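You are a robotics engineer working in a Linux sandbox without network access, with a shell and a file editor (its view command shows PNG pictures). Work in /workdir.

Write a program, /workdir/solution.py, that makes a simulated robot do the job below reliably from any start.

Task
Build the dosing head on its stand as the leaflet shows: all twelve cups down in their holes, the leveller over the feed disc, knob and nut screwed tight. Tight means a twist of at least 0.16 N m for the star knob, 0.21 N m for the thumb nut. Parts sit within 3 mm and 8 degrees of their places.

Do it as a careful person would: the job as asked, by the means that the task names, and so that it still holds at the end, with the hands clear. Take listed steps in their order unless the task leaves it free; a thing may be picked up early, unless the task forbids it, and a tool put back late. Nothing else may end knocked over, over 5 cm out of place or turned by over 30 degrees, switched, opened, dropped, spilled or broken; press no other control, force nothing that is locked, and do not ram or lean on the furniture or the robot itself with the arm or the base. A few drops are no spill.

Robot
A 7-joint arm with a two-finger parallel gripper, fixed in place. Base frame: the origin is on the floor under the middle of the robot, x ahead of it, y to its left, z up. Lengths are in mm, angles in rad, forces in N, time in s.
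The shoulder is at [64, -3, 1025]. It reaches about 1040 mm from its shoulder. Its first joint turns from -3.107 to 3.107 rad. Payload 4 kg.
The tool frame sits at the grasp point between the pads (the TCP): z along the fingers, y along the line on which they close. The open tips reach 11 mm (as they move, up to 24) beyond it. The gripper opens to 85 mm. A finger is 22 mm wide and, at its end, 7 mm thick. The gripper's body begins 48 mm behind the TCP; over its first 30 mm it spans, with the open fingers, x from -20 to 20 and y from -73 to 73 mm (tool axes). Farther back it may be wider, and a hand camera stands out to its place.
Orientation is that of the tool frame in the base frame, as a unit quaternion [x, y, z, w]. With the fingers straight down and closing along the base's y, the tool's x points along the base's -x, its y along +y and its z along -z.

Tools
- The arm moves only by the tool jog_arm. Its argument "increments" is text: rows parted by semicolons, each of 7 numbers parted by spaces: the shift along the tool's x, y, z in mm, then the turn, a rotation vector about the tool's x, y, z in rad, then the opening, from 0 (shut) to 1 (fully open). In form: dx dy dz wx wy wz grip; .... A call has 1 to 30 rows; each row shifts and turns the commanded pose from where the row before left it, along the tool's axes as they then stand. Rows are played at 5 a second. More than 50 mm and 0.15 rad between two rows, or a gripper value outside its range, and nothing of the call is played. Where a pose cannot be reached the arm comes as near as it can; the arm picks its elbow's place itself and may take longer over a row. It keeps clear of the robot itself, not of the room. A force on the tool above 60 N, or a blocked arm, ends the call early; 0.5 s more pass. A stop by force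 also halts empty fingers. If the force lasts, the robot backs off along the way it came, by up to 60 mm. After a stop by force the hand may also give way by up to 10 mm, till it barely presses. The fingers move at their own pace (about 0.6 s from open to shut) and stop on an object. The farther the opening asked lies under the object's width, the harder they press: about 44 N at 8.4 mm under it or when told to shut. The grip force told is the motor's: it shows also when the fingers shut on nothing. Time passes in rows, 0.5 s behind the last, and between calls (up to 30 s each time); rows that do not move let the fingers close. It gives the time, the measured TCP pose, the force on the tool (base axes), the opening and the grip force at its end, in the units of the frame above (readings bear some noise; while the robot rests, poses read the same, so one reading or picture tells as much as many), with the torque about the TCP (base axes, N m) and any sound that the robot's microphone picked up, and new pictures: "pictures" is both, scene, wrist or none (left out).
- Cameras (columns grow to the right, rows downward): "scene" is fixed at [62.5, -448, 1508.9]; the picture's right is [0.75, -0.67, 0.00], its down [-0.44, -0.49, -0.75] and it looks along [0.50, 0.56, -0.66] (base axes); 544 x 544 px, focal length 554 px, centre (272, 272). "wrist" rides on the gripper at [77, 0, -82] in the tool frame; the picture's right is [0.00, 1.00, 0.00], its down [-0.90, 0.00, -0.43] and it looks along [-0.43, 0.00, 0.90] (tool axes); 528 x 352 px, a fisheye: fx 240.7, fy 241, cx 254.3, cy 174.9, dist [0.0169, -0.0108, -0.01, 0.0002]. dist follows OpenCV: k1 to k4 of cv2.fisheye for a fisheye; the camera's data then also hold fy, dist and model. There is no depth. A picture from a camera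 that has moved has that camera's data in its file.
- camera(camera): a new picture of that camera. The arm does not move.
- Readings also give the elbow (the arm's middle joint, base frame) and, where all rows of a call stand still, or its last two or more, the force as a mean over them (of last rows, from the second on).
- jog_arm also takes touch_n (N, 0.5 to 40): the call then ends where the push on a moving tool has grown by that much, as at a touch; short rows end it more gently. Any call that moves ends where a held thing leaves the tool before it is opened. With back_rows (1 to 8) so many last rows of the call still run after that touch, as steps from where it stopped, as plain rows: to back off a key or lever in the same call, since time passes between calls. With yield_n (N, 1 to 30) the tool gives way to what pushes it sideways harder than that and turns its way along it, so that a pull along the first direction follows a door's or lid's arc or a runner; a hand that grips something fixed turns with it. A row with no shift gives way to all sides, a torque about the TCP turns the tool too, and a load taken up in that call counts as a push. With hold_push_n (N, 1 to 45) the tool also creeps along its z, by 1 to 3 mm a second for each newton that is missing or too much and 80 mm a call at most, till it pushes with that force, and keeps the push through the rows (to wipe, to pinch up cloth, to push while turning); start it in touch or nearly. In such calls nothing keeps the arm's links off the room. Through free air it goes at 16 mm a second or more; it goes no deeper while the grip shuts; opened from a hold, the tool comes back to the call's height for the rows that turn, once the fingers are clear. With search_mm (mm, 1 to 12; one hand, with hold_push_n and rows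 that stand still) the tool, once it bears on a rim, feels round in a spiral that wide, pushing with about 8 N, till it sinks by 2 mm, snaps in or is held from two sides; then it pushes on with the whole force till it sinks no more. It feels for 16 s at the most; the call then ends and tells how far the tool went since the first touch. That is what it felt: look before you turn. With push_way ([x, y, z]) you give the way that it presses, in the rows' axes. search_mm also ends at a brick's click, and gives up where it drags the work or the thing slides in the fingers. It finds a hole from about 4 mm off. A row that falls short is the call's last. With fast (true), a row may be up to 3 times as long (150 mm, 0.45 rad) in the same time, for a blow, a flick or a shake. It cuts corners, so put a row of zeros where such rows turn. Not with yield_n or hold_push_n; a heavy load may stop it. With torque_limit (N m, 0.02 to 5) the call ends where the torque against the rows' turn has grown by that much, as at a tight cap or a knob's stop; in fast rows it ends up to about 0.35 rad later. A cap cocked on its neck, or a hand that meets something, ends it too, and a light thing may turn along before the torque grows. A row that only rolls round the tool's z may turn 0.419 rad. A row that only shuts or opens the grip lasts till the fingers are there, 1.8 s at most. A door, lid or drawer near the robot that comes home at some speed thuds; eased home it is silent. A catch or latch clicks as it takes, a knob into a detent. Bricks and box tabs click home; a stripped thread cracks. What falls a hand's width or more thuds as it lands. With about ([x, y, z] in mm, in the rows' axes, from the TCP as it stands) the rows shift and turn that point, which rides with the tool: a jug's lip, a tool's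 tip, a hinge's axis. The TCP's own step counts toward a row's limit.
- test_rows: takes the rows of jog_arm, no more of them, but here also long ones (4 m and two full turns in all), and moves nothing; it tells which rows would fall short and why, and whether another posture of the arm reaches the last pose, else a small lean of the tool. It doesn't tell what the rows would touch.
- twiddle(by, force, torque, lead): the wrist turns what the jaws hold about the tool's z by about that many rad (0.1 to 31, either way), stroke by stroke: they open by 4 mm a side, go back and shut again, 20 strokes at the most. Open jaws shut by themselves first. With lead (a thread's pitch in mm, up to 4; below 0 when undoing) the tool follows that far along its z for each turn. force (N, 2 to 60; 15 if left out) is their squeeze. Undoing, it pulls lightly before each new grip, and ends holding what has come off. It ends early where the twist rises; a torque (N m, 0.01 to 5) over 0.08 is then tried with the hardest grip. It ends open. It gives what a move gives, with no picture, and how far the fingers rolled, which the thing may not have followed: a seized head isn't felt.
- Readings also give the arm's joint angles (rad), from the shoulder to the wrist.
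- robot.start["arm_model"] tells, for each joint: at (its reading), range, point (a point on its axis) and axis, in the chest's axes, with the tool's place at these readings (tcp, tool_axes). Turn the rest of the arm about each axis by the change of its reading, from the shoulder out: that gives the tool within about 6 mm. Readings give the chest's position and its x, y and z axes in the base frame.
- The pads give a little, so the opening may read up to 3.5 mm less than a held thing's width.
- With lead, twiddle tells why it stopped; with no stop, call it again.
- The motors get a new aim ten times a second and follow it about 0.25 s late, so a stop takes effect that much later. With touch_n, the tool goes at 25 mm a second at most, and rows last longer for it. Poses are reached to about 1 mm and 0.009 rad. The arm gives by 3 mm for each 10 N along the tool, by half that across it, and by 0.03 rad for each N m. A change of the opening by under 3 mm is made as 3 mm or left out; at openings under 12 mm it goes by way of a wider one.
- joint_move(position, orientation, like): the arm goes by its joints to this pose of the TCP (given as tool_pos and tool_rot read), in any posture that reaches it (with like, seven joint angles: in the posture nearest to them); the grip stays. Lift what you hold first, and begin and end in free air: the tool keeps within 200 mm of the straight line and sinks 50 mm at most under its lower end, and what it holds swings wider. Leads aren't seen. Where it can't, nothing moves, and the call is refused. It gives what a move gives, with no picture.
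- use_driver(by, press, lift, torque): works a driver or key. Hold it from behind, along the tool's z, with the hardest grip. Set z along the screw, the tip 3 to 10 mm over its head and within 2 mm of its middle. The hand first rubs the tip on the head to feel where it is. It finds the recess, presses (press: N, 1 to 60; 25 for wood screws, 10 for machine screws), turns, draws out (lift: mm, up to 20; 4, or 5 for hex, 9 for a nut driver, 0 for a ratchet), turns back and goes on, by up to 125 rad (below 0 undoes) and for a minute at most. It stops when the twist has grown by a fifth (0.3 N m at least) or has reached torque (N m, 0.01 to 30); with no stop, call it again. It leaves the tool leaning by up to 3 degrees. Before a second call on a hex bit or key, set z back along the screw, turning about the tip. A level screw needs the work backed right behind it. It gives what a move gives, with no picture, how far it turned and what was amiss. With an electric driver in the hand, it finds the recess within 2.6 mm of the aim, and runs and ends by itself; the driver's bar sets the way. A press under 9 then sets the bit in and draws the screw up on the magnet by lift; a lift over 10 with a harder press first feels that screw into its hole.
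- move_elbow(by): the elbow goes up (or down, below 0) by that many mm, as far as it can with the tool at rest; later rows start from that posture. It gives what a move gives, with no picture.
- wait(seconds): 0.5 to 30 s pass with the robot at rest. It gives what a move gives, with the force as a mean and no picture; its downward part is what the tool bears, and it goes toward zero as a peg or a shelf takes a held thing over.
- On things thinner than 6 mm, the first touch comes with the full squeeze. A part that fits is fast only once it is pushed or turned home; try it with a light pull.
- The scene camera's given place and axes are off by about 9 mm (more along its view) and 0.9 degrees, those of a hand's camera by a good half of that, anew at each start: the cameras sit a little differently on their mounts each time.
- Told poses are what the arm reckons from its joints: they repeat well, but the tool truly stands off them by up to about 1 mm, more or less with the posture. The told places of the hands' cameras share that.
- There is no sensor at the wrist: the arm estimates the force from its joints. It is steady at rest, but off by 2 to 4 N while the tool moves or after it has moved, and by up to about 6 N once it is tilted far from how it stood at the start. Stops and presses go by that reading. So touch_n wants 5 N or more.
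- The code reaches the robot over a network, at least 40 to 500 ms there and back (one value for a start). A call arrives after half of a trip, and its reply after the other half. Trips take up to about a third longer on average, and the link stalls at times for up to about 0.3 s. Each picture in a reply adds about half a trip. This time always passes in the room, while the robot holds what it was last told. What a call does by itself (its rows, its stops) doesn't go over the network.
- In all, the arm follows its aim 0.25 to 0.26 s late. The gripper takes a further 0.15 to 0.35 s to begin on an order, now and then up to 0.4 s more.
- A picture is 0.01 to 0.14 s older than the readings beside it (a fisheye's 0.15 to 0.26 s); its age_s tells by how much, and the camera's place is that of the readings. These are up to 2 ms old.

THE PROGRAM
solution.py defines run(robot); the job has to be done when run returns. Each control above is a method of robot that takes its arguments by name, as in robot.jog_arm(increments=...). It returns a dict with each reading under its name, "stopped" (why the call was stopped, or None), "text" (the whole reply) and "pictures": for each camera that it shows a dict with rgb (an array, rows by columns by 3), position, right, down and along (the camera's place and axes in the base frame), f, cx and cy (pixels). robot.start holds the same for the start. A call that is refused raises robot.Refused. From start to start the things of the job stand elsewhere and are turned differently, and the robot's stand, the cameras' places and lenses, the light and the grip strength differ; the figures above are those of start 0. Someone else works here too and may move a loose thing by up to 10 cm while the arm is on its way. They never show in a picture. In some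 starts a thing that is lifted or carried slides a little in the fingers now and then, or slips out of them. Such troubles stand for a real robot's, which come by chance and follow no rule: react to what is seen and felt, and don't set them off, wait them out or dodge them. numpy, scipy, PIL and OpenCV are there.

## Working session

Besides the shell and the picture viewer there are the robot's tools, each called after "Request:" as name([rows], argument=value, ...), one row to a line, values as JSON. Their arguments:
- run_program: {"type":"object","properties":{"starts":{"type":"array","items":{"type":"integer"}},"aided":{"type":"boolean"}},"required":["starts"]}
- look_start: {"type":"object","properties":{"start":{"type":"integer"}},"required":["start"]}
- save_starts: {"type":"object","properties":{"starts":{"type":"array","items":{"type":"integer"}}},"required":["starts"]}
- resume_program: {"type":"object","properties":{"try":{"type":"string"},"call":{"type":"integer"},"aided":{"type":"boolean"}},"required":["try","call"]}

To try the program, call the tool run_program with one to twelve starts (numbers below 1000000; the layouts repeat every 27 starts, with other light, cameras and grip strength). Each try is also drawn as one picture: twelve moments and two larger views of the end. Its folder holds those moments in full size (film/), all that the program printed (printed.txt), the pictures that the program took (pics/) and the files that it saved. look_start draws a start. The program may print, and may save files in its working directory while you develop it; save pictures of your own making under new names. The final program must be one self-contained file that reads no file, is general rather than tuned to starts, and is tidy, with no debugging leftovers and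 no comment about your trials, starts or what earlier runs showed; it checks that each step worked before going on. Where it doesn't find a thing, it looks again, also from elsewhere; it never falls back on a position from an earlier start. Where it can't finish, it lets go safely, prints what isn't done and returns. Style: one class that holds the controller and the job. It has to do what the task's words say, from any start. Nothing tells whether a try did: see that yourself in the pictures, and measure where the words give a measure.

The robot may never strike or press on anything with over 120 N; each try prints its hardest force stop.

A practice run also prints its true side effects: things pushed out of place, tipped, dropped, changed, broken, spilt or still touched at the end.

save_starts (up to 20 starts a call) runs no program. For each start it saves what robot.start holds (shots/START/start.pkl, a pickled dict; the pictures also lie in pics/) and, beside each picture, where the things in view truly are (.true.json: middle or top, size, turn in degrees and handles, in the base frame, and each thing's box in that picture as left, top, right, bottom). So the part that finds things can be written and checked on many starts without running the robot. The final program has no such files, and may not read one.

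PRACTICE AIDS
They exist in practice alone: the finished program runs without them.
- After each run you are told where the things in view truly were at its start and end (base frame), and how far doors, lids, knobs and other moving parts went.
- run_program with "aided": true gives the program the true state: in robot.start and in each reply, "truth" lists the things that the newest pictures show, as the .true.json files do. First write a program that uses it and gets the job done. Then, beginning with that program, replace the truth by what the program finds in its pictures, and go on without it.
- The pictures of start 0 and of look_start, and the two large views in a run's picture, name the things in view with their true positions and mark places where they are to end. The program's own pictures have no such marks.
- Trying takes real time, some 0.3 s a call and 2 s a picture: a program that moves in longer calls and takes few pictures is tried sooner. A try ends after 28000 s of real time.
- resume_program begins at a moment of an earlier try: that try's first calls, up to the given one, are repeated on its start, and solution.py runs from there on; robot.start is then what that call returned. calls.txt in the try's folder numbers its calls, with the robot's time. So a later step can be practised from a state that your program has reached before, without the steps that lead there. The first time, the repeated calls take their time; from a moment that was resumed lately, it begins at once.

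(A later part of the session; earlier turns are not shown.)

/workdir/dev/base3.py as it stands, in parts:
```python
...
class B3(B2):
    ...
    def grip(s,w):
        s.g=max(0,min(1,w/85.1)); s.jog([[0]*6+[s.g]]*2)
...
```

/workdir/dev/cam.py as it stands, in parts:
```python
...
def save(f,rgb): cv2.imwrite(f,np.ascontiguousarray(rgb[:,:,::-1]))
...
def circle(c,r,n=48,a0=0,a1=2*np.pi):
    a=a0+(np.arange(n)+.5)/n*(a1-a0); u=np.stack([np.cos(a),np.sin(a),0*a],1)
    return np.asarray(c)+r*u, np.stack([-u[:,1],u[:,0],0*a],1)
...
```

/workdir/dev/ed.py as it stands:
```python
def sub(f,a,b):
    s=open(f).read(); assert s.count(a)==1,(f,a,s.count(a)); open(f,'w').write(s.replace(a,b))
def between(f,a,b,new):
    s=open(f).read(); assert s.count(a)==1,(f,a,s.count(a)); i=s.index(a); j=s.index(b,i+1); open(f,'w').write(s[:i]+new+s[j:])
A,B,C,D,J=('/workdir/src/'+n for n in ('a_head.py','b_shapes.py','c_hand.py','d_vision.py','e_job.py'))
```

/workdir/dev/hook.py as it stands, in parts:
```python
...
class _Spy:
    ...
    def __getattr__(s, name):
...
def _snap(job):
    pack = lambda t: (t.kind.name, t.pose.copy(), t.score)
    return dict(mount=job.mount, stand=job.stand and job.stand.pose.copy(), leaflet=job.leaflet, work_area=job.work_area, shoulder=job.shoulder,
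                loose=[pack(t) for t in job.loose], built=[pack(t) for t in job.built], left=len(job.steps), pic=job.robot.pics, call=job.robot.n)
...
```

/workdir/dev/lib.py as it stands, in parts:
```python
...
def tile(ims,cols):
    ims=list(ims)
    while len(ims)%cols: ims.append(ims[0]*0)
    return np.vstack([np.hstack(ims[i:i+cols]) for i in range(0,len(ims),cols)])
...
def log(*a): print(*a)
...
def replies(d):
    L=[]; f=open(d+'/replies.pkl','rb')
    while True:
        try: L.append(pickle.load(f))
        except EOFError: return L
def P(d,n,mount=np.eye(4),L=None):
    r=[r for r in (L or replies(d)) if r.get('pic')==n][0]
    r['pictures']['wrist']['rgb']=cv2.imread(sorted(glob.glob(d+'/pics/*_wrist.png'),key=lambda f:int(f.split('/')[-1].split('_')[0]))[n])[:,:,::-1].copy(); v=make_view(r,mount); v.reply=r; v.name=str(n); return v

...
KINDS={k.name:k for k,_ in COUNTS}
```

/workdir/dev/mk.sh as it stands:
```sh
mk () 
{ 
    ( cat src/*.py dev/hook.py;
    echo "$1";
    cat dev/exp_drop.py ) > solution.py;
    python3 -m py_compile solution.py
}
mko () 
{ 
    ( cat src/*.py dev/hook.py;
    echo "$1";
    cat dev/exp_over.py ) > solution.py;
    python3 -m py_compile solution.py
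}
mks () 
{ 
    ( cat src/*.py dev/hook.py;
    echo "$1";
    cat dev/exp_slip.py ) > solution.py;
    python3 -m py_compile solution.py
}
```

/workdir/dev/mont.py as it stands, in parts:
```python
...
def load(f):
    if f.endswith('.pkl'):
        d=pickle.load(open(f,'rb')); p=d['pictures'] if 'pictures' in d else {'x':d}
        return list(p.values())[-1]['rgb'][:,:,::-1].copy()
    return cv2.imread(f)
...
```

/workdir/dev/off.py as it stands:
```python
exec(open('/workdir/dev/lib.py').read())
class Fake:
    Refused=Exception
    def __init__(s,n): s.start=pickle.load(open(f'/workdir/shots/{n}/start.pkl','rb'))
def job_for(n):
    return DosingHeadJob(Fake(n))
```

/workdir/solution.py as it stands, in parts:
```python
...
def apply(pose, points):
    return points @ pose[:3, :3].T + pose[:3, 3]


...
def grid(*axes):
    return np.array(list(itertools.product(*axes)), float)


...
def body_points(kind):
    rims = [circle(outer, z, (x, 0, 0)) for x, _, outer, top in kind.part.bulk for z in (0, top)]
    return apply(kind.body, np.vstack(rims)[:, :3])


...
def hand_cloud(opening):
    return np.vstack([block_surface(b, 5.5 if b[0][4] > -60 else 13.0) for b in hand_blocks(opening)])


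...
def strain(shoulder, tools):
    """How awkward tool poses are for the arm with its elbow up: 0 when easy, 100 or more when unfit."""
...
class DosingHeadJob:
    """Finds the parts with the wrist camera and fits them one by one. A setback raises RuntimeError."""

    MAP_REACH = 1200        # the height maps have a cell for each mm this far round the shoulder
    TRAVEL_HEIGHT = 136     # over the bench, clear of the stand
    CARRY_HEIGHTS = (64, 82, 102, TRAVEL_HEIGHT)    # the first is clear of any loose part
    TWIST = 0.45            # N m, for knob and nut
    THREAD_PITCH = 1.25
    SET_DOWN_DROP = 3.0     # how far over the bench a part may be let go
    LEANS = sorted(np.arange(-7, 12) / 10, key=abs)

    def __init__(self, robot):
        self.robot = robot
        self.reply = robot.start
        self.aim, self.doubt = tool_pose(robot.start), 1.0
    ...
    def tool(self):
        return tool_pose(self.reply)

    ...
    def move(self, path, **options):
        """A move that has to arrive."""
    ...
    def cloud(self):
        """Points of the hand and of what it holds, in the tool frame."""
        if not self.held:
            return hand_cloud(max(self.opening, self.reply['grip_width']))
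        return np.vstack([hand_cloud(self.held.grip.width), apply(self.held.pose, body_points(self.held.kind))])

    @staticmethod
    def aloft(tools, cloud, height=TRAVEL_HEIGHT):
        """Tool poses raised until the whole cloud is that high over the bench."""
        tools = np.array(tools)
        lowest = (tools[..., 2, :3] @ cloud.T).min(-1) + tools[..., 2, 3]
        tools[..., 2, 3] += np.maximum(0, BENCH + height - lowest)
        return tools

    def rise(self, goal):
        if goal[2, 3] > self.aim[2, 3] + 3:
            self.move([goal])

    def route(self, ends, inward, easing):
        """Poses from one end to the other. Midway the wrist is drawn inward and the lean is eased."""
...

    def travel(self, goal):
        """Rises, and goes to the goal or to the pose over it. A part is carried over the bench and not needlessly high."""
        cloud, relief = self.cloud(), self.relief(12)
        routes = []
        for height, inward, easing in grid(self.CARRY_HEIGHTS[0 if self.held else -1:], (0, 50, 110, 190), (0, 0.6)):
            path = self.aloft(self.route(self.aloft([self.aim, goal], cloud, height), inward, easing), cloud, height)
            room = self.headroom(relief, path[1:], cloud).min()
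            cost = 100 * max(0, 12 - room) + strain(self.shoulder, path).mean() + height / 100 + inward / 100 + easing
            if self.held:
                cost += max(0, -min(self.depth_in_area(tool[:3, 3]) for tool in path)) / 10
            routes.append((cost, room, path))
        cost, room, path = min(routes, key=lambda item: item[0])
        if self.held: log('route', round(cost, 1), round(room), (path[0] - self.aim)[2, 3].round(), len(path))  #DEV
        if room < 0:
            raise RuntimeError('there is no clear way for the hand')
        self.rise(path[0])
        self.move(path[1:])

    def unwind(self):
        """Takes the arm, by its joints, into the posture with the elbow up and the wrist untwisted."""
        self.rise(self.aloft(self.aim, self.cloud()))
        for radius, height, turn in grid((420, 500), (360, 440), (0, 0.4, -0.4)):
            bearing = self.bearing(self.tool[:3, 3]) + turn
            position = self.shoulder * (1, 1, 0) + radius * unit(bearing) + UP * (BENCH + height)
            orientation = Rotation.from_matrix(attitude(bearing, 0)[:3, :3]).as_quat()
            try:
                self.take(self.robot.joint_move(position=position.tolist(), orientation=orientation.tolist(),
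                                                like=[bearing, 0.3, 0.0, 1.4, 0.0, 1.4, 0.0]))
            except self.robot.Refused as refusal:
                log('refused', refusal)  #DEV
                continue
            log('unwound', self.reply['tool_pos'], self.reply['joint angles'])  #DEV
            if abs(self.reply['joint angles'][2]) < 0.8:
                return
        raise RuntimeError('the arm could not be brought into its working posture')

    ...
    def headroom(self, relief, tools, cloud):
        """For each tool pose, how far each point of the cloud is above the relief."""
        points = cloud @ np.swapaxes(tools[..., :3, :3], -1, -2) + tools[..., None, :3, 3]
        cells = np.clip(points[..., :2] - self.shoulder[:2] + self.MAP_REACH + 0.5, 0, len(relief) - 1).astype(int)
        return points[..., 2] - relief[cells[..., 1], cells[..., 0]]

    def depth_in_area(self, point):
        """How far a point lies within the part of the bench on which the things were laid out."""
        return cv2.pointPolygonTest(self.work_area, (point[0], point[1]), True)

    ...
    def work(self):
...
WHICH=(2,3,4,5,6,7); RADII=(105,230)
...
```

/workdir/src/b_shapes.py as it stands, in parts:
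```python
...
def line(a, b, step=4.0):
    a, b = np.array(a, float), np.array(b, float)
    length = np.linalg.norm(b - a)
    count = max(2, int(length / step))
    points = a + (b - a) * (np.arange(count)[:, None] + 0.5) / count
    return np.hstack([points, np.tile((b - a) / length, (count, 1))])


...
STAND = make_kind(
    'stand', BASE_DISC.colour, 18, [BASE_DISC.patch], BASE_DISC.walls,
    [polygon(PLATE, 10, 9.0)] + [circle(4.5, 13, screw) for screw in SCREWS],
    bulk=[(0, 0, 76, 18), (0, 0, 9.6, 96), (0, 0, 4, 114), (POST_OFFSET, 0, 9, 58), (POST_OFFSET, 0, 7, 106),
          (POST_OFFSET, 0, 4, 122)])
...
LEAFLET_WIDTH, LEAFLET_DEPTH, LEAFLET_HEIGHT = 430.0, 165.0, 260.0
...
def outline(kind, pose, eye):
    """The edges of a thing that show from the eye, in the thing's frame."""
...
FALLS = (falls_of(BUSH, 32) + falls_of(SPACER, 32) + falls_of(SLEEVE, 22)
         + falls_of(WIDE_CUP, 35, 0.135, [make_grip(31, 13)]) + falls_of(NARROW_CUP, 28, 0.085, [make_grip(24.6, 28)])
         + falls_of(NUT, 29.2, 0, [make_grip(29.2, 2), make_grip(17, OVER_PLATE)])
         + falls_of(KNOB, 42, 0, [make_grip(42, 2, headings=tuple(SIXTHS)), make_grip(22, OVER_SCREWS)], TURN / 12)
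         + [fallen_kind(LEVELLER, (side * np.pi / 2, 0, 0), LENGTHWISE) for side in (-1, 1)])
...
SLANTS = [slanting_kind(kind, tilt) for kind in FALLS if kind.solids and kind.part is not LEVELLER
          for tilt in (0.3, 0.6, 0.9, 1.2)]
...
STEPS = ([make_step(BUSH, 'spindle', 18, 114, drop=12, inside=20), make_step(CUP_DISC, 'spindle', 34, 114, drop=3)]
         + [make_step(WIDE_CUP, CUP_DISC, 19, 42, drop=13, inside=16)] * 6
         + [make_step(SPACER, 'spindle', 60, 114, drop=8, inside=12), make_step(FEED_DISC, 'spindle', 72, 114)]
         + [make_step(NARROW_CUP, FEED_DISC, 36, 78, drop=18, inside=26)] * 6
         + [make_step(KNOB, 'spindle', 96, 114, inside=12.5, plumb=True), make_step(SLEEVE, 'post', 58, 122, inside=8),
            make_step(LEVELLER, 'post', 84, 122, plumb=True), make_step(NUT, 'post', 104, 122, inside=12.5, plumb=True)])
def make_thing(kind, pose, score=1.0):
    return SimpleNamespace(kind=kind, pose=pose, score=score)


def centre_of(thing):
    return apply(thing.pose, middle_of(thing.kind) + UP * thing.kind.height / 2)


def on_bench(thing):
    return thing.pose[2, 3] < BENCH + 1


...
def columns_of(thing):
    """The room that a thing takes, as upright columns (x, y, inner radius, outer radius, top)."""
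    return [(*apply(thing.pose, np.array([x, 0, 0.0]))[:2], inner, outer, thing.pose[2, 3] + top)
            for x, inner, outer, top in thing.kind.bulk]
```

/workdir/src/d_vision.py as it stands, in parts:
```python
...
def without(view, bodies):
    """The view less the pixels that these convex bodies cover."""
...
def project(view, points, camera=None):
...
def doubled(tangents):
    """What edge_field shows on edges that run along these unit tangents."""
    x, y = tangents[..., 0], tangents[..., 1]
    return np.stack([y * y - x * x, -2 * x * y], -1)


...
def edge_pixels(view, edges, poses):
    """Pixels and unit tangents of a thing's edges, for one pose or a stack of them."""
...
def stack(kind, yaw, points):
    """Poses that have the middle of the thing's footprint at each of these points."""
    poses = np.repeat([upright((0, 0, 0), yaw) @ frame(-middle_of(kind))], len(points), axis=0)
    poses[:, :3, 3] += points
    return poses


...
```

```bash
cd /workdir && grep -vE "^(route|close|grasp|sure|seen|entry|release|disc|  \[pic|hold|plan|lowered|proud|       )" runs/032_start25/log.txt | cut -c1-210 | sed -n '8,70p'
```

```text
STEP wide cup 153.7
  ! call 106 177.7 [455.9, 244.9, 915.6] 68.5 ['heard: thud']
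DROPPED wide cup 152
SETBACK the wide cup slipped out of the fingers
recognise [('toppled wide cup', [511.0, 113.0], 0.56, (0.67, 0.92)), ('toppled wide cup', [486.0, 104.0], 0.3, (0.35, 0.92)), ('toppled wide cup', [595.0, 116.0], 0.29, (0.36, 0.91))] true-believed [0.3 0.2 0.3
recognise [('wide cup', [507.0, 81.0], 0.7, (0.79, 0.84)), ('toppled wide cup', [588.0, 110.0], 0.27, (0.31, 0.92)), ('toppled wide cup', [639.0, -75.0], 0.2, (0.25, 0.92))] true-believed [-0.3 -0.3  0.2] tilt 
STEP wide cup 299.2
  ! call 176 323.1 [589.6, 117.3, 916.6] 68.5 ['heard: thud']
DROPPED wide cup 147
SETBACK the wide cup slipped out of the fingers
recognise [('wide cup', [504.0, -18.0], 0.63, (0.8, 0.84)), ('toppled wide cup', [596.0, 114.0], 0.23, (0.24, 0.93)), ('toppled wide cup', [677.0, -90.0], 0.19, (0.25, 0.93))] true-believed [ 0.5 -0.3  0.2] til
STEP wide cup 384.0
  ! call 220 407.5 [674.5, 66.1, 915.5] 68.7 ['heard: thud']
DROPPED wide cup 204
SETBACK the wide cup slipped out of the fingers
recognise [('toppled wide cup', [621.0, 108.0], 0.22, (0.26, 0.87)), ('toppled wide cup', [494.0, 221.0], 0.19, (0.26, 0.85)), ('toppled wide cup', [686.0, -99.0], 0.17, (0.25, 0.91))] true-believed [ 54.1 -41.
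perched [('slanting wide cup', [51.0, -1.0, 30.0], 0.36, (0.43, 0.1, array([0.49]))), ('slanting wide cup', [47.0, -3.0, 27.0], 0.34, (0.46, 0.08, array([0.55]))), ('slanting wide cup', [-56.0, 2.0, 27.0], 0.33
STEP wide cup 515.2
  ! call 273 540.1 [458.2, 223.3, 915.5] 68.0 ['heard: thud, thud']
DROPPED wide cup 159
SETBACK the wide cup slipped out of the fingers
recognise [('upturned wide cup', [387.0, 210.0], 0.51, (0.7, 0.68)), ('toppled wide cup', [504.0, 21.0], 0.33, (0.48, 0.72)), ('toppled wide cup', [624.0, 123.0], 0.26, (0.34, 0.86))] true-believed [-1.  -0.3  
forget narrow cup [417. 212.]
recognise [('toppled narrow cup', [613.0, 116.0], 0.26, (0.38, 0.71)), ('toppled narrow cup', [528.0, 74.0], 0.23, (0.31, 0.84)), ('toppled narrow cup', [536.0, 58.0], 0.18, (0.24, 0.88))] true-believed [-89.6 
perched [('slanting narrow cup', [-49.0, 6.0, 45.0], 0.27, (0.38, 0.11, array([0.44]))), ('toppled narrow cup', [32.0, -91.0, 13.0], 0.26, (0.25, 0.13, array([0.29]))), ('slanting narrow cup', [-27.0, 58.0, 29.
recognise [('toppled wide cup', [500.0, 437.0], 0.54, (0.57, 0.92)), ('toppled wide cup', [533.0, 306.0], 0.25, (0.31, 0.84)), ('toppled wide cup', [483.0, 207.0], 0.18, (0.24, 0.83))] true-believed [-0.4  0.4 
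recognise [('wide cup', [501.0, 435.0], 0.64, (0.8, 0.73)), ('toppled wide cup', [474.0, 419.0], 0.31, (0.35, 0.89)), ('toppled wide cup', [535.0, 304.0], 0.26, (0.33, 0.84))] true-believed [-0.1 -0.5  0.2] til
STEP wide cup 806.9
forget post sleeve [463.  42.]
  ! call 385 827.1 [445.4, 120.3, 915.3] 68.5 ['heard: thud']
DROPPED wide cup 219
SETBACK the wide cup slipped out of the fingers
recognise [('wide cup', [443.0, 130.0], 0.67, (0.74, 0.87)), ('toppled wide cup', [614.0, 108.0], 0.29, (0.37, 0.86)), ('toppled wide cup', [550.0, 372.0], 0.17, (0.23, 0.9))] true-believed [ 0.4 -0.2  0.2] til
forget wide cup [478. -60.]
recognise [('toppled wide cup', [430.0, -64.0], 0.25, (0.3, 0.81)), ('toppled wide cup', [584.0, 85.0], 0.19, (0.23, 0.93)), ('toppled wide cup', [631.0, -76.0], 0.18, (0.22, 0.91))] true-believed [ 12.7 193.7 
STEP wide cup 935.9
recognise [('toppled wide cup', [475.0, -55.0], 0.23, (0.26, 0.92)), ('toppled wide cup', [430.0, -66.0], 0.22, (0.27, 0.8)), ('toppled wide cup', [646.0, -86.0], 0.19, (0.23, 0.89))] true-believed [200.1 121.1
perched [('slanting wide cup', [47.0, -2.0, 28.0], 0.34, (0.42, 0.13, array([0.52]))), ('upturned wide cup', [28.0, 45.0, 45.0], 0.33, (0.44, 0.04, array([0.47]))), ('slanting wide cup', [-31.0, 46.0, 27.0], 0.
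forget slanting wide cup [667. 254.]
recognise [('toppled wide cup', [534.0, 215.0], 0.22, (0.31, 0.72)), ('toppled wide cup', [472.0, 53.0], 0.2, (0.28, 0.86)), ('toppled wide cup', [634.0, 125.0], 0.19, (0.26, 0.77))] true-believed [51.8  0.5 15
perched [('slanting wide cup', [30.0, 50.0, 25.0], 0.37, (0.41, 0.05, array([0.56]))), ('slanting wide cup', [-25.0, 46.0, 27.0], 0.34, (0.45, 0.06, array([0.49]))), ('slanting wide cup', [-26.0, 49.0, 29.0], 0
recognise [('toppled wide cup', [536.0, 207.0], 0.25, (0.27, 0.9)), ('toppled wide cup', [613.0, 111.0], 0.25, (0.28, 0.86)), ('toppled wide cup', [433.0, -66.0], 0.23, (0.28, 0.83))] true-believed [49.9  8.6 1
perched [('toppled wide cup', [-53.0, -91.0, 15.0], 0.33, (0.3, 0.11, array([0.35]))), ('slanting wide cup', [27.0, 46.0, 30.0], 0.32, (0.4, 0.09, array([0.45]))), ('upturned wide cup', [-26.0, 48.0, 45.0], 0.3
forget toppled wide cup [559. 170.]
recognise [('toppled wide cup', [563.0, 161.0], 0.31, (0.37, 0.76)), ('toppled wide cup', [533.0, 212.0], 0.29, (0.32, 0.91)), ('toppled wide cup', [621.0, 119.0], 0.28, (0.32, 0.87))] true-believed [22.9 55.1 
forget toppled wide cup [563. 163.]
recognise [('toppled wide cup', [533.0, 215.0], 0.28, (0.32, 0.91)), ('toppled wide cup', [682.0, 241.0], 0.22, (0.26, 0.91)), ('toppled wide cup', [550.0, -16.0], 0.22, (0.27, 0.92))] true-believed [53.4  1.5 
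perched [('slanting wide cup', [29.0, 49.0, 26.0], 0.34, (0.41, 0.05, array([0.52]))), ('upturned wide cup', [31.0, 44.0, 45.0], 0.33, (0.39, 0.05, array([0.44]))), ('slanting wide cup', [-26.0, 49.0, 29.0], 0.
recognise [('toppled wide cup', [613.0, 111.0], 0.25, (0.29, 0.86)), ('toppled wide cup', [433.0, -64.0], 0.22, (0.27, 0.81)), ('toppled wide cup', [648.0, -83.0], 0.16, (0.18, 0.9))] true-believed [ 62.1 -45.4
perched [('slanting wide cup', [30.0, 47.0, 29.0], 0.34, (0.44, 0.05, array([0.49]))), ('upturned wide cup', [31.0, 44.0, 45.0], 0.32, (0.44, 0.0, array([0.47]))), ('slanting wide cup', [-55.0, 3.0, 28.0], 0.31
forget slanting wide cup [646. 313.]
recognise [('toppled wide cup', [531.0, 220.0], 0.22, (0.3, 0.75)), ('toppled wide cup', [540.0, 300.0], 0.2, (0.26, 0.83)), ('toppled wide cup', [454.0, 62.0], 0.2, (0.29, 0.85))] true-believed [31.7 42.2 15.3
perched [('slanting wide cup', [-32.0, -45.0, 28.0], 0.33, (0.4, 0.03, array([0.48]))), ('slanting wide cup', [-28.0, 45.0, 28.0], 0.32, (0.38, 0.06, array([0.41]))), ('slanting wide cup', [-62.0, -36.0, 25.0],
recognise [('toppled wide cup', [541.0, 158.0], 0.39, (0.42, 0.89)), ('toppled wide cup', [534.0, 219.0], 0.25, (0.27, 0.91)), ('toppled wide cup', [431.0, -64.0], 0.23, (0.29, 0.8))] true-believed [44.6 58.5 1
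forget toppled wide cup [542. 162.]
recognise [('toppled wide cup', [542.0, 158.0], 0.29, (0.42, 0.88)), ('toppled wide cup', [618.0, 119.0], 0.21, (0.25, 0.88)), ('toppled wide cup', [715.0, 372.0], 0.15, (0.2, 0.93))] true-believed [44.1 57.7 1
perched [('slanting wide cup', [-26.0, -45.0, 30.0], 0.32, (0.4, 0.1, array([0.43]))), ('slanting wide cup', [-32.0, -45.0, 29.0], 0.32, (0.4, 0.1, array([0.47]))), ('slanting wide cup', [-26.0, 49.0, 30.0], 0.
recognise [('toppled wide cup', [541.0, 157.0], 0.29, (0.42, 0.89)), ('toppled wide cup', [535.0, 217.0], 0.26, (0.29, 0.88)), ('toppled wide cup', [614.0, 113.0], 0.24, (0.27, 0.86))] true-believed [44.6 58.6 
perched [('slanting wide cup', [-24.0, 48.0, 35.0], 0.32, (0.41, 0.02, array([0.43]))), ('slanting wide cup', [-52.0, 3.0, 36.0], 0.31, (0.4, 0.03, array([0.42]))), ('slanting wide cup', [-27.0, 49.0, 30.0], 0.
forget slanting wide cup [587. 308.]
recognise [('toppled wide cup', [684.0, 263.0], 0.29, (0.37, 0.83)), ('toppled wide cup', [529.0, 214.0], 0.23, (0.28, 0.83)), ('toppled wide cup', [602.0, 121.0], 0.22, (0.28, 0.88))] true-believed [-17.1  -3.
perched [('slanting wide cup', [-26.0, -48.0, 29.0], 0.33, (0.47, 0.07, array([0.51]))), ('slanting wide cup', [51.0, 3.0, 40.0], 0.33, (0.41, 0.02, array([0.45]))), ('slanting wide cup', [-28.0, -41.0, 32.0], 
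recognise [('toppled wide cup', [431.0, -64.0], 0.26, (0.32, 0.8)), ('toppled wide cup', [615.0, 113.0], 0.23, (0.26, 0.87)), ('toppled wide cup', [537.0, 216.0], 0.23, (0.26, 0.87))] true-believed [243.6 129.6
```

```bash
cd /workdir && cat dev/perch.py; cat /tmp/s.py; cp /tmp/s.py dev/recog.py; python3 - <<'E'
import pickle
for d in ('032_start25','032_start31','032_start40'):
    S=pickle.load(open(f'/workdir/runs/{d}/snaps.pkl','rb'))
    print(d,[(s['tag'][:3],s['pic']) for s in S])
E
grep -E "^(DROP|SETB|recogn|perch|forget)" runs/032_start40/log.txt | cut -c1-120
```

```text
exec(open('/workdir/dev/off.py').read())
ALL={k.name:k for k in FALLS}; ALL.update(KINDS)
def case(d,i):
    L=replies(d); S=[S for S in pickle.load(open(d+'/snaps.pkl','rb')) if S['tag']=='over'][i]
    job=job_for(0); job.shoulder=S['shoulder']; job.mount=S['mount']; job.stand=make_thing(STAND,S['stand']); job.leaflet=S['leaflet']; job.work_area=S['work_area']
    job.loose=[make_thing(ALL[n],p,s) for n,p,s in S['loose']]; job.built=[make_thing(ALL[n],p,s) for n,p,s in S['built']]
    vs=[P(d,n,job.mount,L) for n in range(S['pic']-2,S['pic']+1)]
    return job,vs,KINDS[S['part']]
def tiles_of(job):
    relief=job.relief(0); out=[]
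    for x,y in grid(range(-85,115,25),range(-80,80,27)):
        pts=apply(job.stand.pose,grid(np.arange(x,x+25,3.2),np.arange(y,y+27,3.0),[0]))
        pts[:,2]-=job.headroom(relief,np.eye(4),pts)
        out.append(pts)
    return out
if __name__=='__main__':
    ims=[]
    for a in sys.argv[2:]:
        d,i,*p=a.split(':'); job,vs,part=case('runs/'+d,int(i)); part=KINDS[p[0]] if p else part; t=time.time()
        T=[t for v in vs for t in v.reply.get('truth',[]) if part.name in t['name']]
        us=vs
        th=perched(us,rests_of(part)+[k for k in SLANTS if k.part is part],tiles_of(job)); th.sort(key=lambda t:-t.score); out=[]
        for x in th:
            c=apply(x.pose@x.kind.body,UP*part.height/2)
            if len(out)<3 and all(np.linalg.norm(c-o[0])>12 for o in out): out.append((c,x))
        print(a,part.name,'%.0fs'%(time.time()-t))
        for c,x in out:
            tr=min(T,key=lambda t:np.linalg.norm(np.array(t['centre'])-c)) if T else None
            print('   ',x.kind.name,round(np.degrees(np.arccos(x.kind.body[2,2]))),(c-job.stand.pose[:3,3]).round(),round(x.score,2),x.note,round(colouring(vs,x),2),tr and ((np.array(tr['centre'])-c).round(1),tr.get('tilt')),flush=True)
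        ims+=[over(v,out[0][1].kind,out[0][1].pose,200,25) for v in vs]
    save(sys.argv[1],tile(ims,6))
# offline replay of recognise calls
exec(open('/workdir/dev/off.py').read())
ALL={k.name:k for k in FALLS}; ALL.update(KINDS)
for d in sys.argv[1:]:
    L=replies(d)
    for S in pickle.load(open(d+'/snaps.pkl','rb')):
        if S['tag']!='recognise' or S['n']>3: continue
        job=job_for(0); job.shoulder=S['shoulder']; job.mount=S['mount']; job.stand=make_thing(STAND,S['stand']); job.leaflet=S['leaflet']; job.work_area=S['work_area']
        job.loose=[make_thing(ALL[n],p,s) for n,p,s in S['loose']]; job.built=[make_thing(ALL[n],p,s) for n,p,s in S['built']]
        vs=[P(d,n,job.mount,L) for n in range(S['pic']-S['n']+1,S['pic']+1)]
        job.robot.truth=vs[-1].reply.get('truth',[])+vs[0].reply.get('truth',[])
        exec(open('dev/hook.py').read().split('def truth_of')[1].split('class _Spy')[0].join(['def truth_of','']))
        _l=log; log=lambda *a: a[0]=='recognise' and _l(d[-10:],S['pic'],*a[1:])
        t=time.time(); job.recognise(vs,[ALL[n] for n in S['rests']],S['middle'],S['reach']); log=_l; print('   %.1fs'%(time.time()-t))
032_start25 [('sur', 16), ('rec', 32), ('rec', 39), ('rec', 50), ('rec', 61), ('sta', 64), ('rec', 75), ('rec', 78), ('sta', 81), ('rec', 88), ('rec', 95), ('rec', 106), ('rec', 110), ('rec', 127), ('sta', 130), ('rec', 136), ('sta', 139), ('rec', 151), ('sta', 154), ('rec', 159), ('rec', 165), ('sta', 168), ('rec', 180), ('sta', 183), ('rec', 189), ('sta', 192), ('rec', 204), ('rec', 209), ('sta', 212), ('rec', 224), ('sta', 227), ('rec', 233), ('sta', 236), ('rec', 248), ('sta', 251), ('rec', 257), ('sta', 260), ('rec', 272), ('sta', 275), ('rec', 281), ('rec', 286), ('sta', 289), ('rec', 301), ('sta', 304), ('rec', 316), ('sta',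 319), ('rec', 325), ('sta', 328), ('rec', 340), ('sta', 343), ('rec', 355), ('sta', 358), ('rec', 370), ('sta', 373), ('rec', 385), ('sta', 388), ('rec', 400), ('sta', 403), ('rec', 406), ('rec', 418), ('sta', 421), ('rec', 433), ('sta', 436), ('rec', 448), ('sta', 451), ('rec', 463), ('sta', 466), ('rec', 478), ('sta', 481), ('rec', 493), ('sta', 496), ('rec', 508), ('sta', 511), ('rec', 523), ('sta', 526), ('rec', 538), ('sta', 541)]
032_start31 [('sur', 16), ('rec', 32), ('rec', 39), ('rec', 46), ('rec', 57), ('rec', 68), ('rec', 75), ('rec', 82), ('rec', 89), ('rec', 100), ('sta', 103), ('rec', 111), ('rec', 122), ('sta', 125), ('rec', 142), ('sta', 145), ('rec', 151), ('sta', 154), ('rec', 160), ('sta', 163), ('rec', 175), ('sta', 178), ('rec', 186), ('rec', 192), ('rec', 199), ('rec', 206)]
032_start40 [('sur', 16), ('rec', 32), ('rec', 39), ('rec', 44), ('rec', 51), ('rec', 62), ('rec', 69), ('rec', 76), ('rec', 87), ('rec', 94), ('rec', 101), ('rec', 108), ('rec', 115), ('rec', 122), ('rec', 133), ('rec', 140), ('rec', 151), ('rec', 158), ('rec', 165), ('rec', 176), ('rec', 183), ('rec', 190), ('rec', 197)]
DROPPED wide cup 134
SETBACK the wide cup slipped out of the fingers
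recognise [('upturned wide cup', [538.0, 61.0], 0.31, (0.36, 0.87)), ('toppled wide cup', [530.0, 421.0], 0.3, (0.46, 0.
recognise [('toppled wide cup', [598.0, -225.0], 0.38, (0.42, 0.87)), ('toppled wide cup', [602.0, -188.0], 0.37, (0.39,
forget toppled wide cup [ 601. -224.]
recognise [('toppled wide cup', [601.0, -208.0], 0.37, (0.4, 0.93)), ('toppled wide cup', [604.0, -189.0], 0.32, (0.34, 
recognise [('wide cup', [667.0, 339.0], 0.73, (0.8, 0.89)), ('toppled wide cup', [763.0, 89.0], 0.18, (0.26, 0.83)), ('t
forget wide cup [608. 559.]
DROPPED wide cup 224
SETBACK the wide cup slipped out of the fingers
recognise [('toppled wide cup', [774.0, -41.0], 0.47, (0.5, 0.94)), ('toppled wide cup', [776.0, -61.0], 0.38, (0.45, 0.
recognise [('toppled wide cup', [601.0, -202.0], 0.49, (0.52, 0.92)), ('toppled wide cup', [605.0, -225.0], 0.36, (0.4, 
recognise [('wide cup', [469.0, 404.0], 0.75, (0.82, 0.87)), ('toppled wide cup', [600.0, 240.0], 0.31, (0.43, 0.79)), (
forget wide cup [686. 305.]
DROPPED wide cup 213
SETBACK the wide cup slipped out of the fingers
recognise [('upturned wide cup', [493.0, 210.0], 0.54, (0.67, 0.77)), ('wide cup', [490.0, 209.0], 0.46, (0.55, 0.83)), 
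recognise [('toppled wide cup', [550.0, 454.0], 0.53, (0.56, 0.93)), ('toppled wide cup', [605.0, 240.0], 0.37, (0.5, 0.
recognise [('toppled wide cup', [546.0, 453.0], 0.57, (0.61, 0.93)), ('toppled wide cup', [550.0, 368.0], 0.26, (0.33, 0
recognise [('toppled wide cup', [546.0, 454.0], 0.57, (0.61, 0.92)), ('toppled wide cup', [447.0, 183.0], 0.2, (0.31, 0.
recognise [('toppled wide cup', [540.0, 434.0], 0.46, (0.5, 0.93)), ('toppled wide cup', [446.0, 183.0], 0.2, (0.32, 0.7
recognise [('wide cup', [611.0, 427.0], 0.77, (0.83, 0.9)), ('toppled wide cup', [552.0, 363.0], 0.26, (0.34, 0.74)), ('
DROPPED wide cup 138
SETBACK the wide cup slipped out of the fingers
recognise [('toppled wide cup', [536.0, 114.0], 0.46, (0.48, 0.94)), ('upturned wide cup', [561.0, -124.0], 0.15, (0.21,
recognise [('wide cup', [573.0, 351.0], 0.72, (0.79, 0.88)), ('toppled wide cup', [373.0, 317.0], 0.07, (0.2, 0.32)), ('
DROPPED wide cup 172
SETBACK the wide cup slipped out of the fingers
recognise [('toppled wide cup', [806.0, 50.0], 0.45, (0.53, 0.92)), ('toppled wide cup', [805.0, 33.0], 0.43, (0.54, 0.8
recognise [('toppled wide cup', [626.0, 322.0], 0.41, (0.43, 0.94)), ('wide cup', [633.0, 339.0], 0.21, (0.24, 0.84)), (
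recognise [('wide cup', [631.0, 341.0], 0.72, (0.79, 0.88)), ('toppled wide cup', [856.0, 346.0], 0.13, (0.34, 0.38)), (
DROPPED wide cup 162
SETBACK the wide cup slipped out of the fingers
recognise [('toppled wide cup', [684.0, 13.0], 0.54, (0.57, 0.94)), ('toppled wide cup', [732.0, -263.0], 0.28, (0.36, 0
recognise [('toppled wide cup', [645.0, 345.0], 0.42, (0.44, 0.94)), ('toppled wide cup', [737.0, 145.0], 0.12, (0.17, 0
recognise [('toppled wide cup', [572.0, 347.0], 0.58, (0.61, 0.93)), ('toppled wide cup', [737.0, 163.0], 0.19, (0.28, 0
recognise [('wide cup', [631.0, 342.0], 0.73, (0.8, 0.88)), ('toppled wide cup', [858.0, 406.0], 0.19, (0.34, 0.78)), ('
forget post sleeve [534. 130.]
```

```bash
cd /workdir && cat > dev/bench.py <<'E'
exec(open('/workdir/dev/off.py').read())
ALL={k.name:k for k in FALLS+SLANTS}; ALL.update(KINDS)
_R={}
def cases(d,tags=('recognise','stand'),maxn=3):
    return [S for S in pickle.load(open(d+'/snaps.pkl','rb')) if S['tag'] in tags and S['n']<=maxn]
def load(d,S):
    L=_R.setdefault(d,None) or replies(d); _R[d]=L
    job=job_for(0); job.shoulder=S['shoulder']; job.mount=S['mount']; job.stand=make_thing(STAND,S['stand']); job.leaflet=S['leaflet']; job.work_area=S['work_area']
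    job.loose=[make_thing(ALL[n],p,s) for n,p,s in S['loose']]; job.built=[make_thing(ALL[n],p,s) for n,p,s in S['built']]
    if S['tag']=='stand': job.loose=[t for t in job.loose if on_bench(t)]
    job.steps=STEPS[len(STEPS)-S['left']:]
    vs=[P(d,n,job.mount,L) for n in range(S['pic']-S['n']+1,S['pic']+1)]
    part=KINDS[S['part']] if 'part' in S else ALL[S['rests'][0]].part
    T=[]
    for v in vs:
        for t in v.reply.get('truth',[]):
            c=np.array(t['centre'])
            if part.name in t['name'] and all(np.linalg.norm(c-centre_of(k))>8 for k in job.loose+job.built) and all(np.linalg.norm(c-u['centre'])>3 for u in T): T.append(t)
    return job,vs,part,T
def crop(v,c,size=200,half=45):
    m=project(v,np.array(c,float)[None])[0]; sc=size/(2*half)
    return cv2.warpAffine(np.clip(v.image,0,255).astype(np.uint8),np.array([[sc,0,size/2-m[0]*sc],[0,sc,size/2-m[1]*sc]]),(size,size),flags=cv2.INTER_CUBIC)
E
cat > /tmp/a.py <<'E'
exec(open('/workdir/dev/bench.py').read())
ims=[]
for d,pics in (('runs/032_start31',(100,103,57)),('runs/032_start25',(61,78)),('runs/032_start40',(32,39,44,62,151))):
    for S in cases(d):
        if S['pic'] in pics:
            job,vs,part,T=load(d,S); print(d,S['pic'],[(t['centre'],t.get('tilt'),t.get('turn')) for t in T])
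            if T: ims+=[crop(v,T[0]['centre'],210,40) for v in vs]
save('/tmp/a.png',tile(ims,6))
E
python3 /tmp/a.py
```

```text
runs/032_start31 57 [([594.0, 6.0, 764.0], 0, None)]
runs/032_start31 100 [([594.0, 6.0, 764.0], 0, None), ([625.0, 3.0, 769.0], 90, None)]
runs/032_start31 103 [([594.0, 6.0, 764.0], 0, None), ([625.0, 3.0, 769.0], 90, None)]
runs/032_start25 61 [([675.0, 66.0, 760.0], 0, None)]
runs/032_start25 78 [([167.0, 232.0, 14.0], 85, None)]
runs/032_start40 32 [([536.0, 56.0, 757.0], 82, None)]
runs/032_start40 39 [([601.0, -208.0, 757.0], 82, None)]
runs/032_start40 44 [([601.0, -208.0, 757.0], 82, None)]
runs/032_start40 62 [([774.0, -41.0, 758.0], 81, None)]
runs/032_start40 151 [([808.0, 50.0, 757.0], 82, None)]
```

View /tmp/a.png

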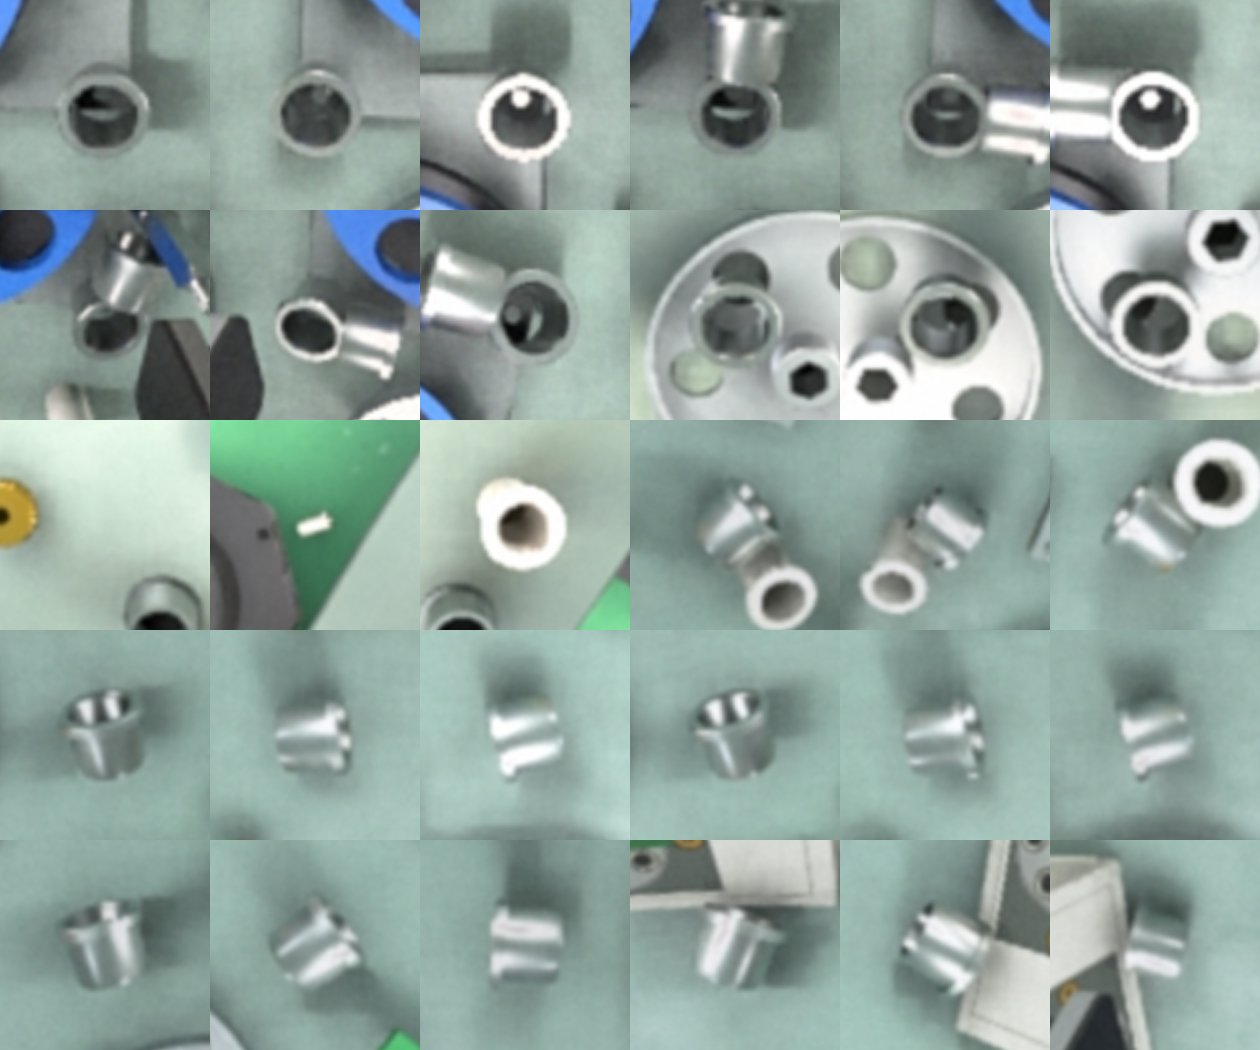

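```bash
cd /workdir && cp -r src v/src_032 && cat > /tmp/e.py <<'E'
exec(open('/workdir/dev/ed.py').read())
between(J,"    def travel(self, goal):","    def unwind(self):",'''    def travel(self, goal):
        """Rises, and goes to the goal or to the pose over it. A part is carried over the bench and not needlessly high."""
        cloud, relief = self.cloud(), self.relief(12)
        height = self.CARRY_HEIGHT if self.held else self.TRAVEL_HEIGHT
        routes = []
        for inward, easing in grid((0, 50, 110, 190), (0, 0.6)):
            path = self.aloft(self.route(self.aloft([self.aim, goal], cloud, height), inward, easing), cloud, height)
            needed = path[:, 2, 3] + 14 - self.headroom(relief, path, cloud).min(-1)
            apart = abs(np.subtract.outer(range(len(path)), range(len(path))))
            lifts = np.maximum(0, (needed - 24 * np.maximum(0, apart - 1)).max(1) - path[:, 2, 3])
            path[:, 2, 3] += lifts
            cost = strain(self.shoulder, path).mean() + lifts.mean() / 100 + inward / 100 + easing
            if self.held:
                cost += max(0, -min(self.depth_in_area(tool[:3, 3]) for tool in path)) / 10
            routes.append((cost, path))
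        cost, path = min(routes, key=lambda item: item[0])
        if self.held: log('route', round(cost, 1), (path - self.aim)[:, 2, 3].round())  #DEV
        self.rise(path[0])
        self.move(path[1:])

''')
sub(J,"    CARRY_HEIGHTS = (64, 82, 102, TRAVEL_HEIGHT)    # the first is clear of any loose part\n","    CARRY_HEIGHT = 60       # over the bench, clear of any loose part\n")
sub(J,"        return np.vstack([hand_cloud(self.held.grip.width), apply(self.held.pose, body_points(self.held.kind))])\n",
"""        body = np.vstack([body_points(self.held.kind) * (share, share, 1) for share in (1.0, 0.72, 0.45)])
        return np.vstack([hand_cloud(self.held.grip.width), apply(self.held.pose, body)])
""")
E
python3 /tmp/e.py
cat > dev/exp_real.py <<'E'
# practice only: the fingers open at a random moment of the first carry of chosen steps; the normal recovery follows
class _Slippery(_Spy):
    fuse=None; rng=np.random.default_rng(int(_tm.time()*1000)%100000)
    def jog_arm(s,**k):
        call=_Spy.__getattr__(s,'jog_arm'); rows=[r.split() for r in k['increments'].split(';')]
        if s.fuse is None or 'touch_n' in k: s.fuse=None; return call(**k)
        if s.fuse>=len(rows): s.fuse-=len(rows)+1; s.fuse=max(s.fuse,0); return call(**k)
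        w='%.4f'%min(1,(s.last['grip_width']+14)/85); n=s.fuse; s.fuse=None
        rows=rows[:n]+[r[:6]+[w] for r in rows[n:n+3]]+[['0']*6+[w]]*3
        r=call(increments='; '.join(' '.join(r) for r in rows),pictures='none'); log('DROPPED',r['tool_pos'])
        return {**r,'grip_width':0.0,'stopped':'left'}
class _Drop(_Job):
    done=set()
    def install(s, step):
        if len(STEPS)-len(s.steps)>max(WHICH): s.steps=[]; return
        super().install(step)
    def line_up(s, step):
        n=len(STEPS)-len(s.steps)
        if n in WHICH and n not in s.done:
            s.done.add(n); s.robot.fuse=int(s.robot.rng.integers(0,10))
        return super().line_up(step)
def run(robot):
    t=_tm.process_time(); job=_Drop(_Slippery(robot)); job.work(); _pk.dump(_snap(job), open('state.pkl', 'wb')); log('END cpu', round(_tm.process_time() - t), 'left', len(job.steps))
E
cat >> dev/mk.sh <<'E'
mkr () { ( cat src/*.py dev/hook.py; echo "$1"; cat dev/exp_real.py ) > solution.py; python3 -m py_compile solution.py; }
E
cat > /tmp/a.py <<'E'
exec(open('/workdir/dev/lib.py').read())
ims=[cv2.resize(pickle.load(open(f'shots/{n}/start.pkl','rb'))['pictures']['wrist']['rgb'],(264,176)) for n in range(0,20)]
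save('/tmp/a.png',tile(ims,5))
E
python3 /tmp/a.py
```

```text
(no output)
```

View /tmp/a.png

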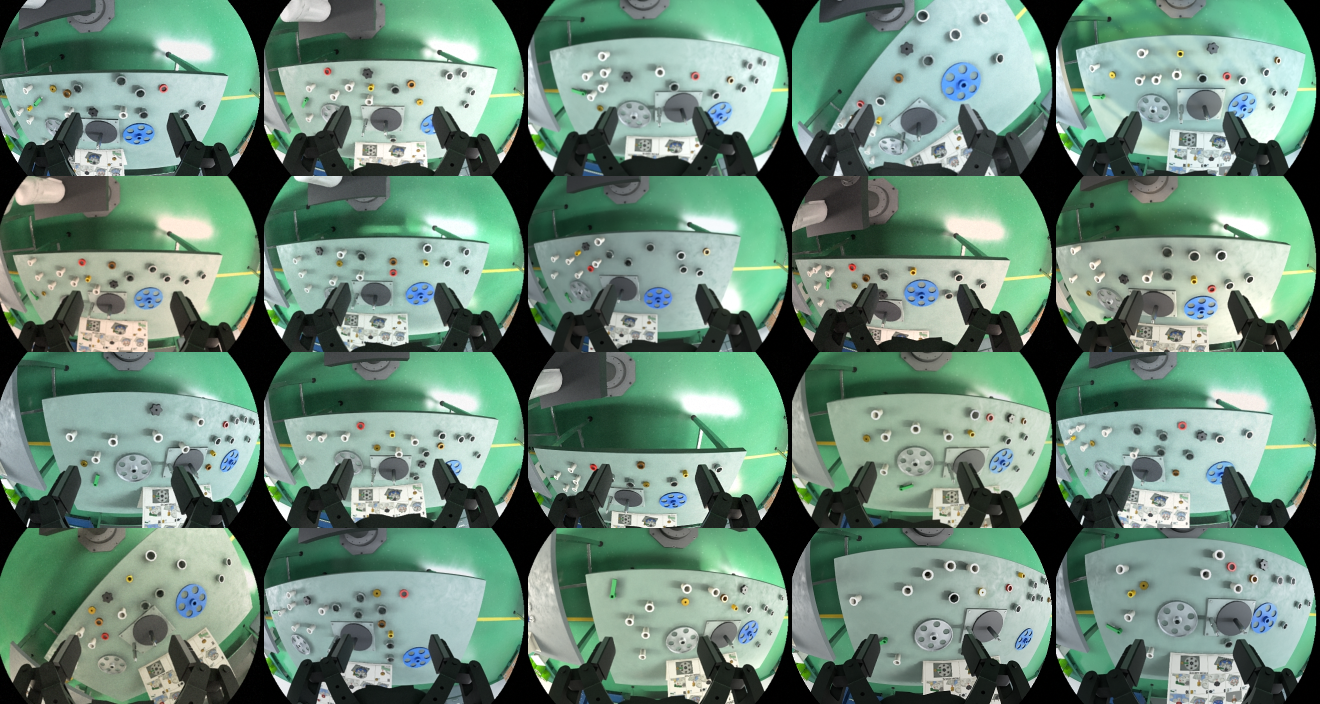

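```bash
cd /workdir && sed -i 's/needed = path\[:, 2, 3\] + 14 -/needed = path[:, 2, 3] + 18 -/' src/e_job.py && cat > /tmp/a.py <<'E'
exec(open('/workdir/dev/bench.py').read())
def leaf(self):
    bodies=[]
    if self.leaflet is not None:
        for up, along in grid(range(8), range(12)):
            share, y = (grid((up, up + 1), (along, along + 1)) / (8, 12)).T
            bodies.append(apply(self.leaflet, np.stack([share * LEAFLET_DEPTH-3, (y - 0.5) * LEAFLET_WIDTH, share * LEAFLET_HEIGHT], 1)))
    return bodies
def unexplained(self,view):
    things=[self.stand]+self.built+self.loose
    known=np.zeros_like(view.field); bodies=leaf(self)
    for thing in things:
        pixels,tangents=edge_pixels(view,outline(thing.kind,thing.pose,view.camera[:3,3]),thing.pose)
        for a,b,mark in zip(np.round(pixels-3*tangents).astype(int),np.round(pixels+3*tangents).astype(int),doubled(tangents)):
            cv2.line(known,a,b,mark,5)
    for thing in [self.stand]+self.loose:
        bodies+=[np.vstack([circle(outer+2,z,(x,y,0))[:,:3] for z in (thing.pose[2,3],top)]) for x,y,_,outer,top in columns_of(thing) if outer<40]
    view=without(view,bodies)
    view.field=view.field-np.maximum(0,(view.field*known).sum(-1,keepdims=True))*known
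    return view
ims=[]
for d,pics in (('runs/032_start31',(103,)),('runs/032_start25',(61,)),('runs/032_start40',(39,))):
    for S in cases(d):
        if S['pic'] in pics:
            job,vs,part,T=load(d,S)
            for v in vs[:1]:
                u=unexplained(job,v); e=np.linalg.norm(u.field,axis=2)*255
                ims+=[v.image,np.dstack([e*u.clear,e*u.clear,np.where(u.clear>0,e,120)])]
save('/tmp/a.png',cv2.resize(tile(ims,2),None,fx=1.2,fy=1.2))
E
python3 /tmp/a.py
```

```text
(no output)
```

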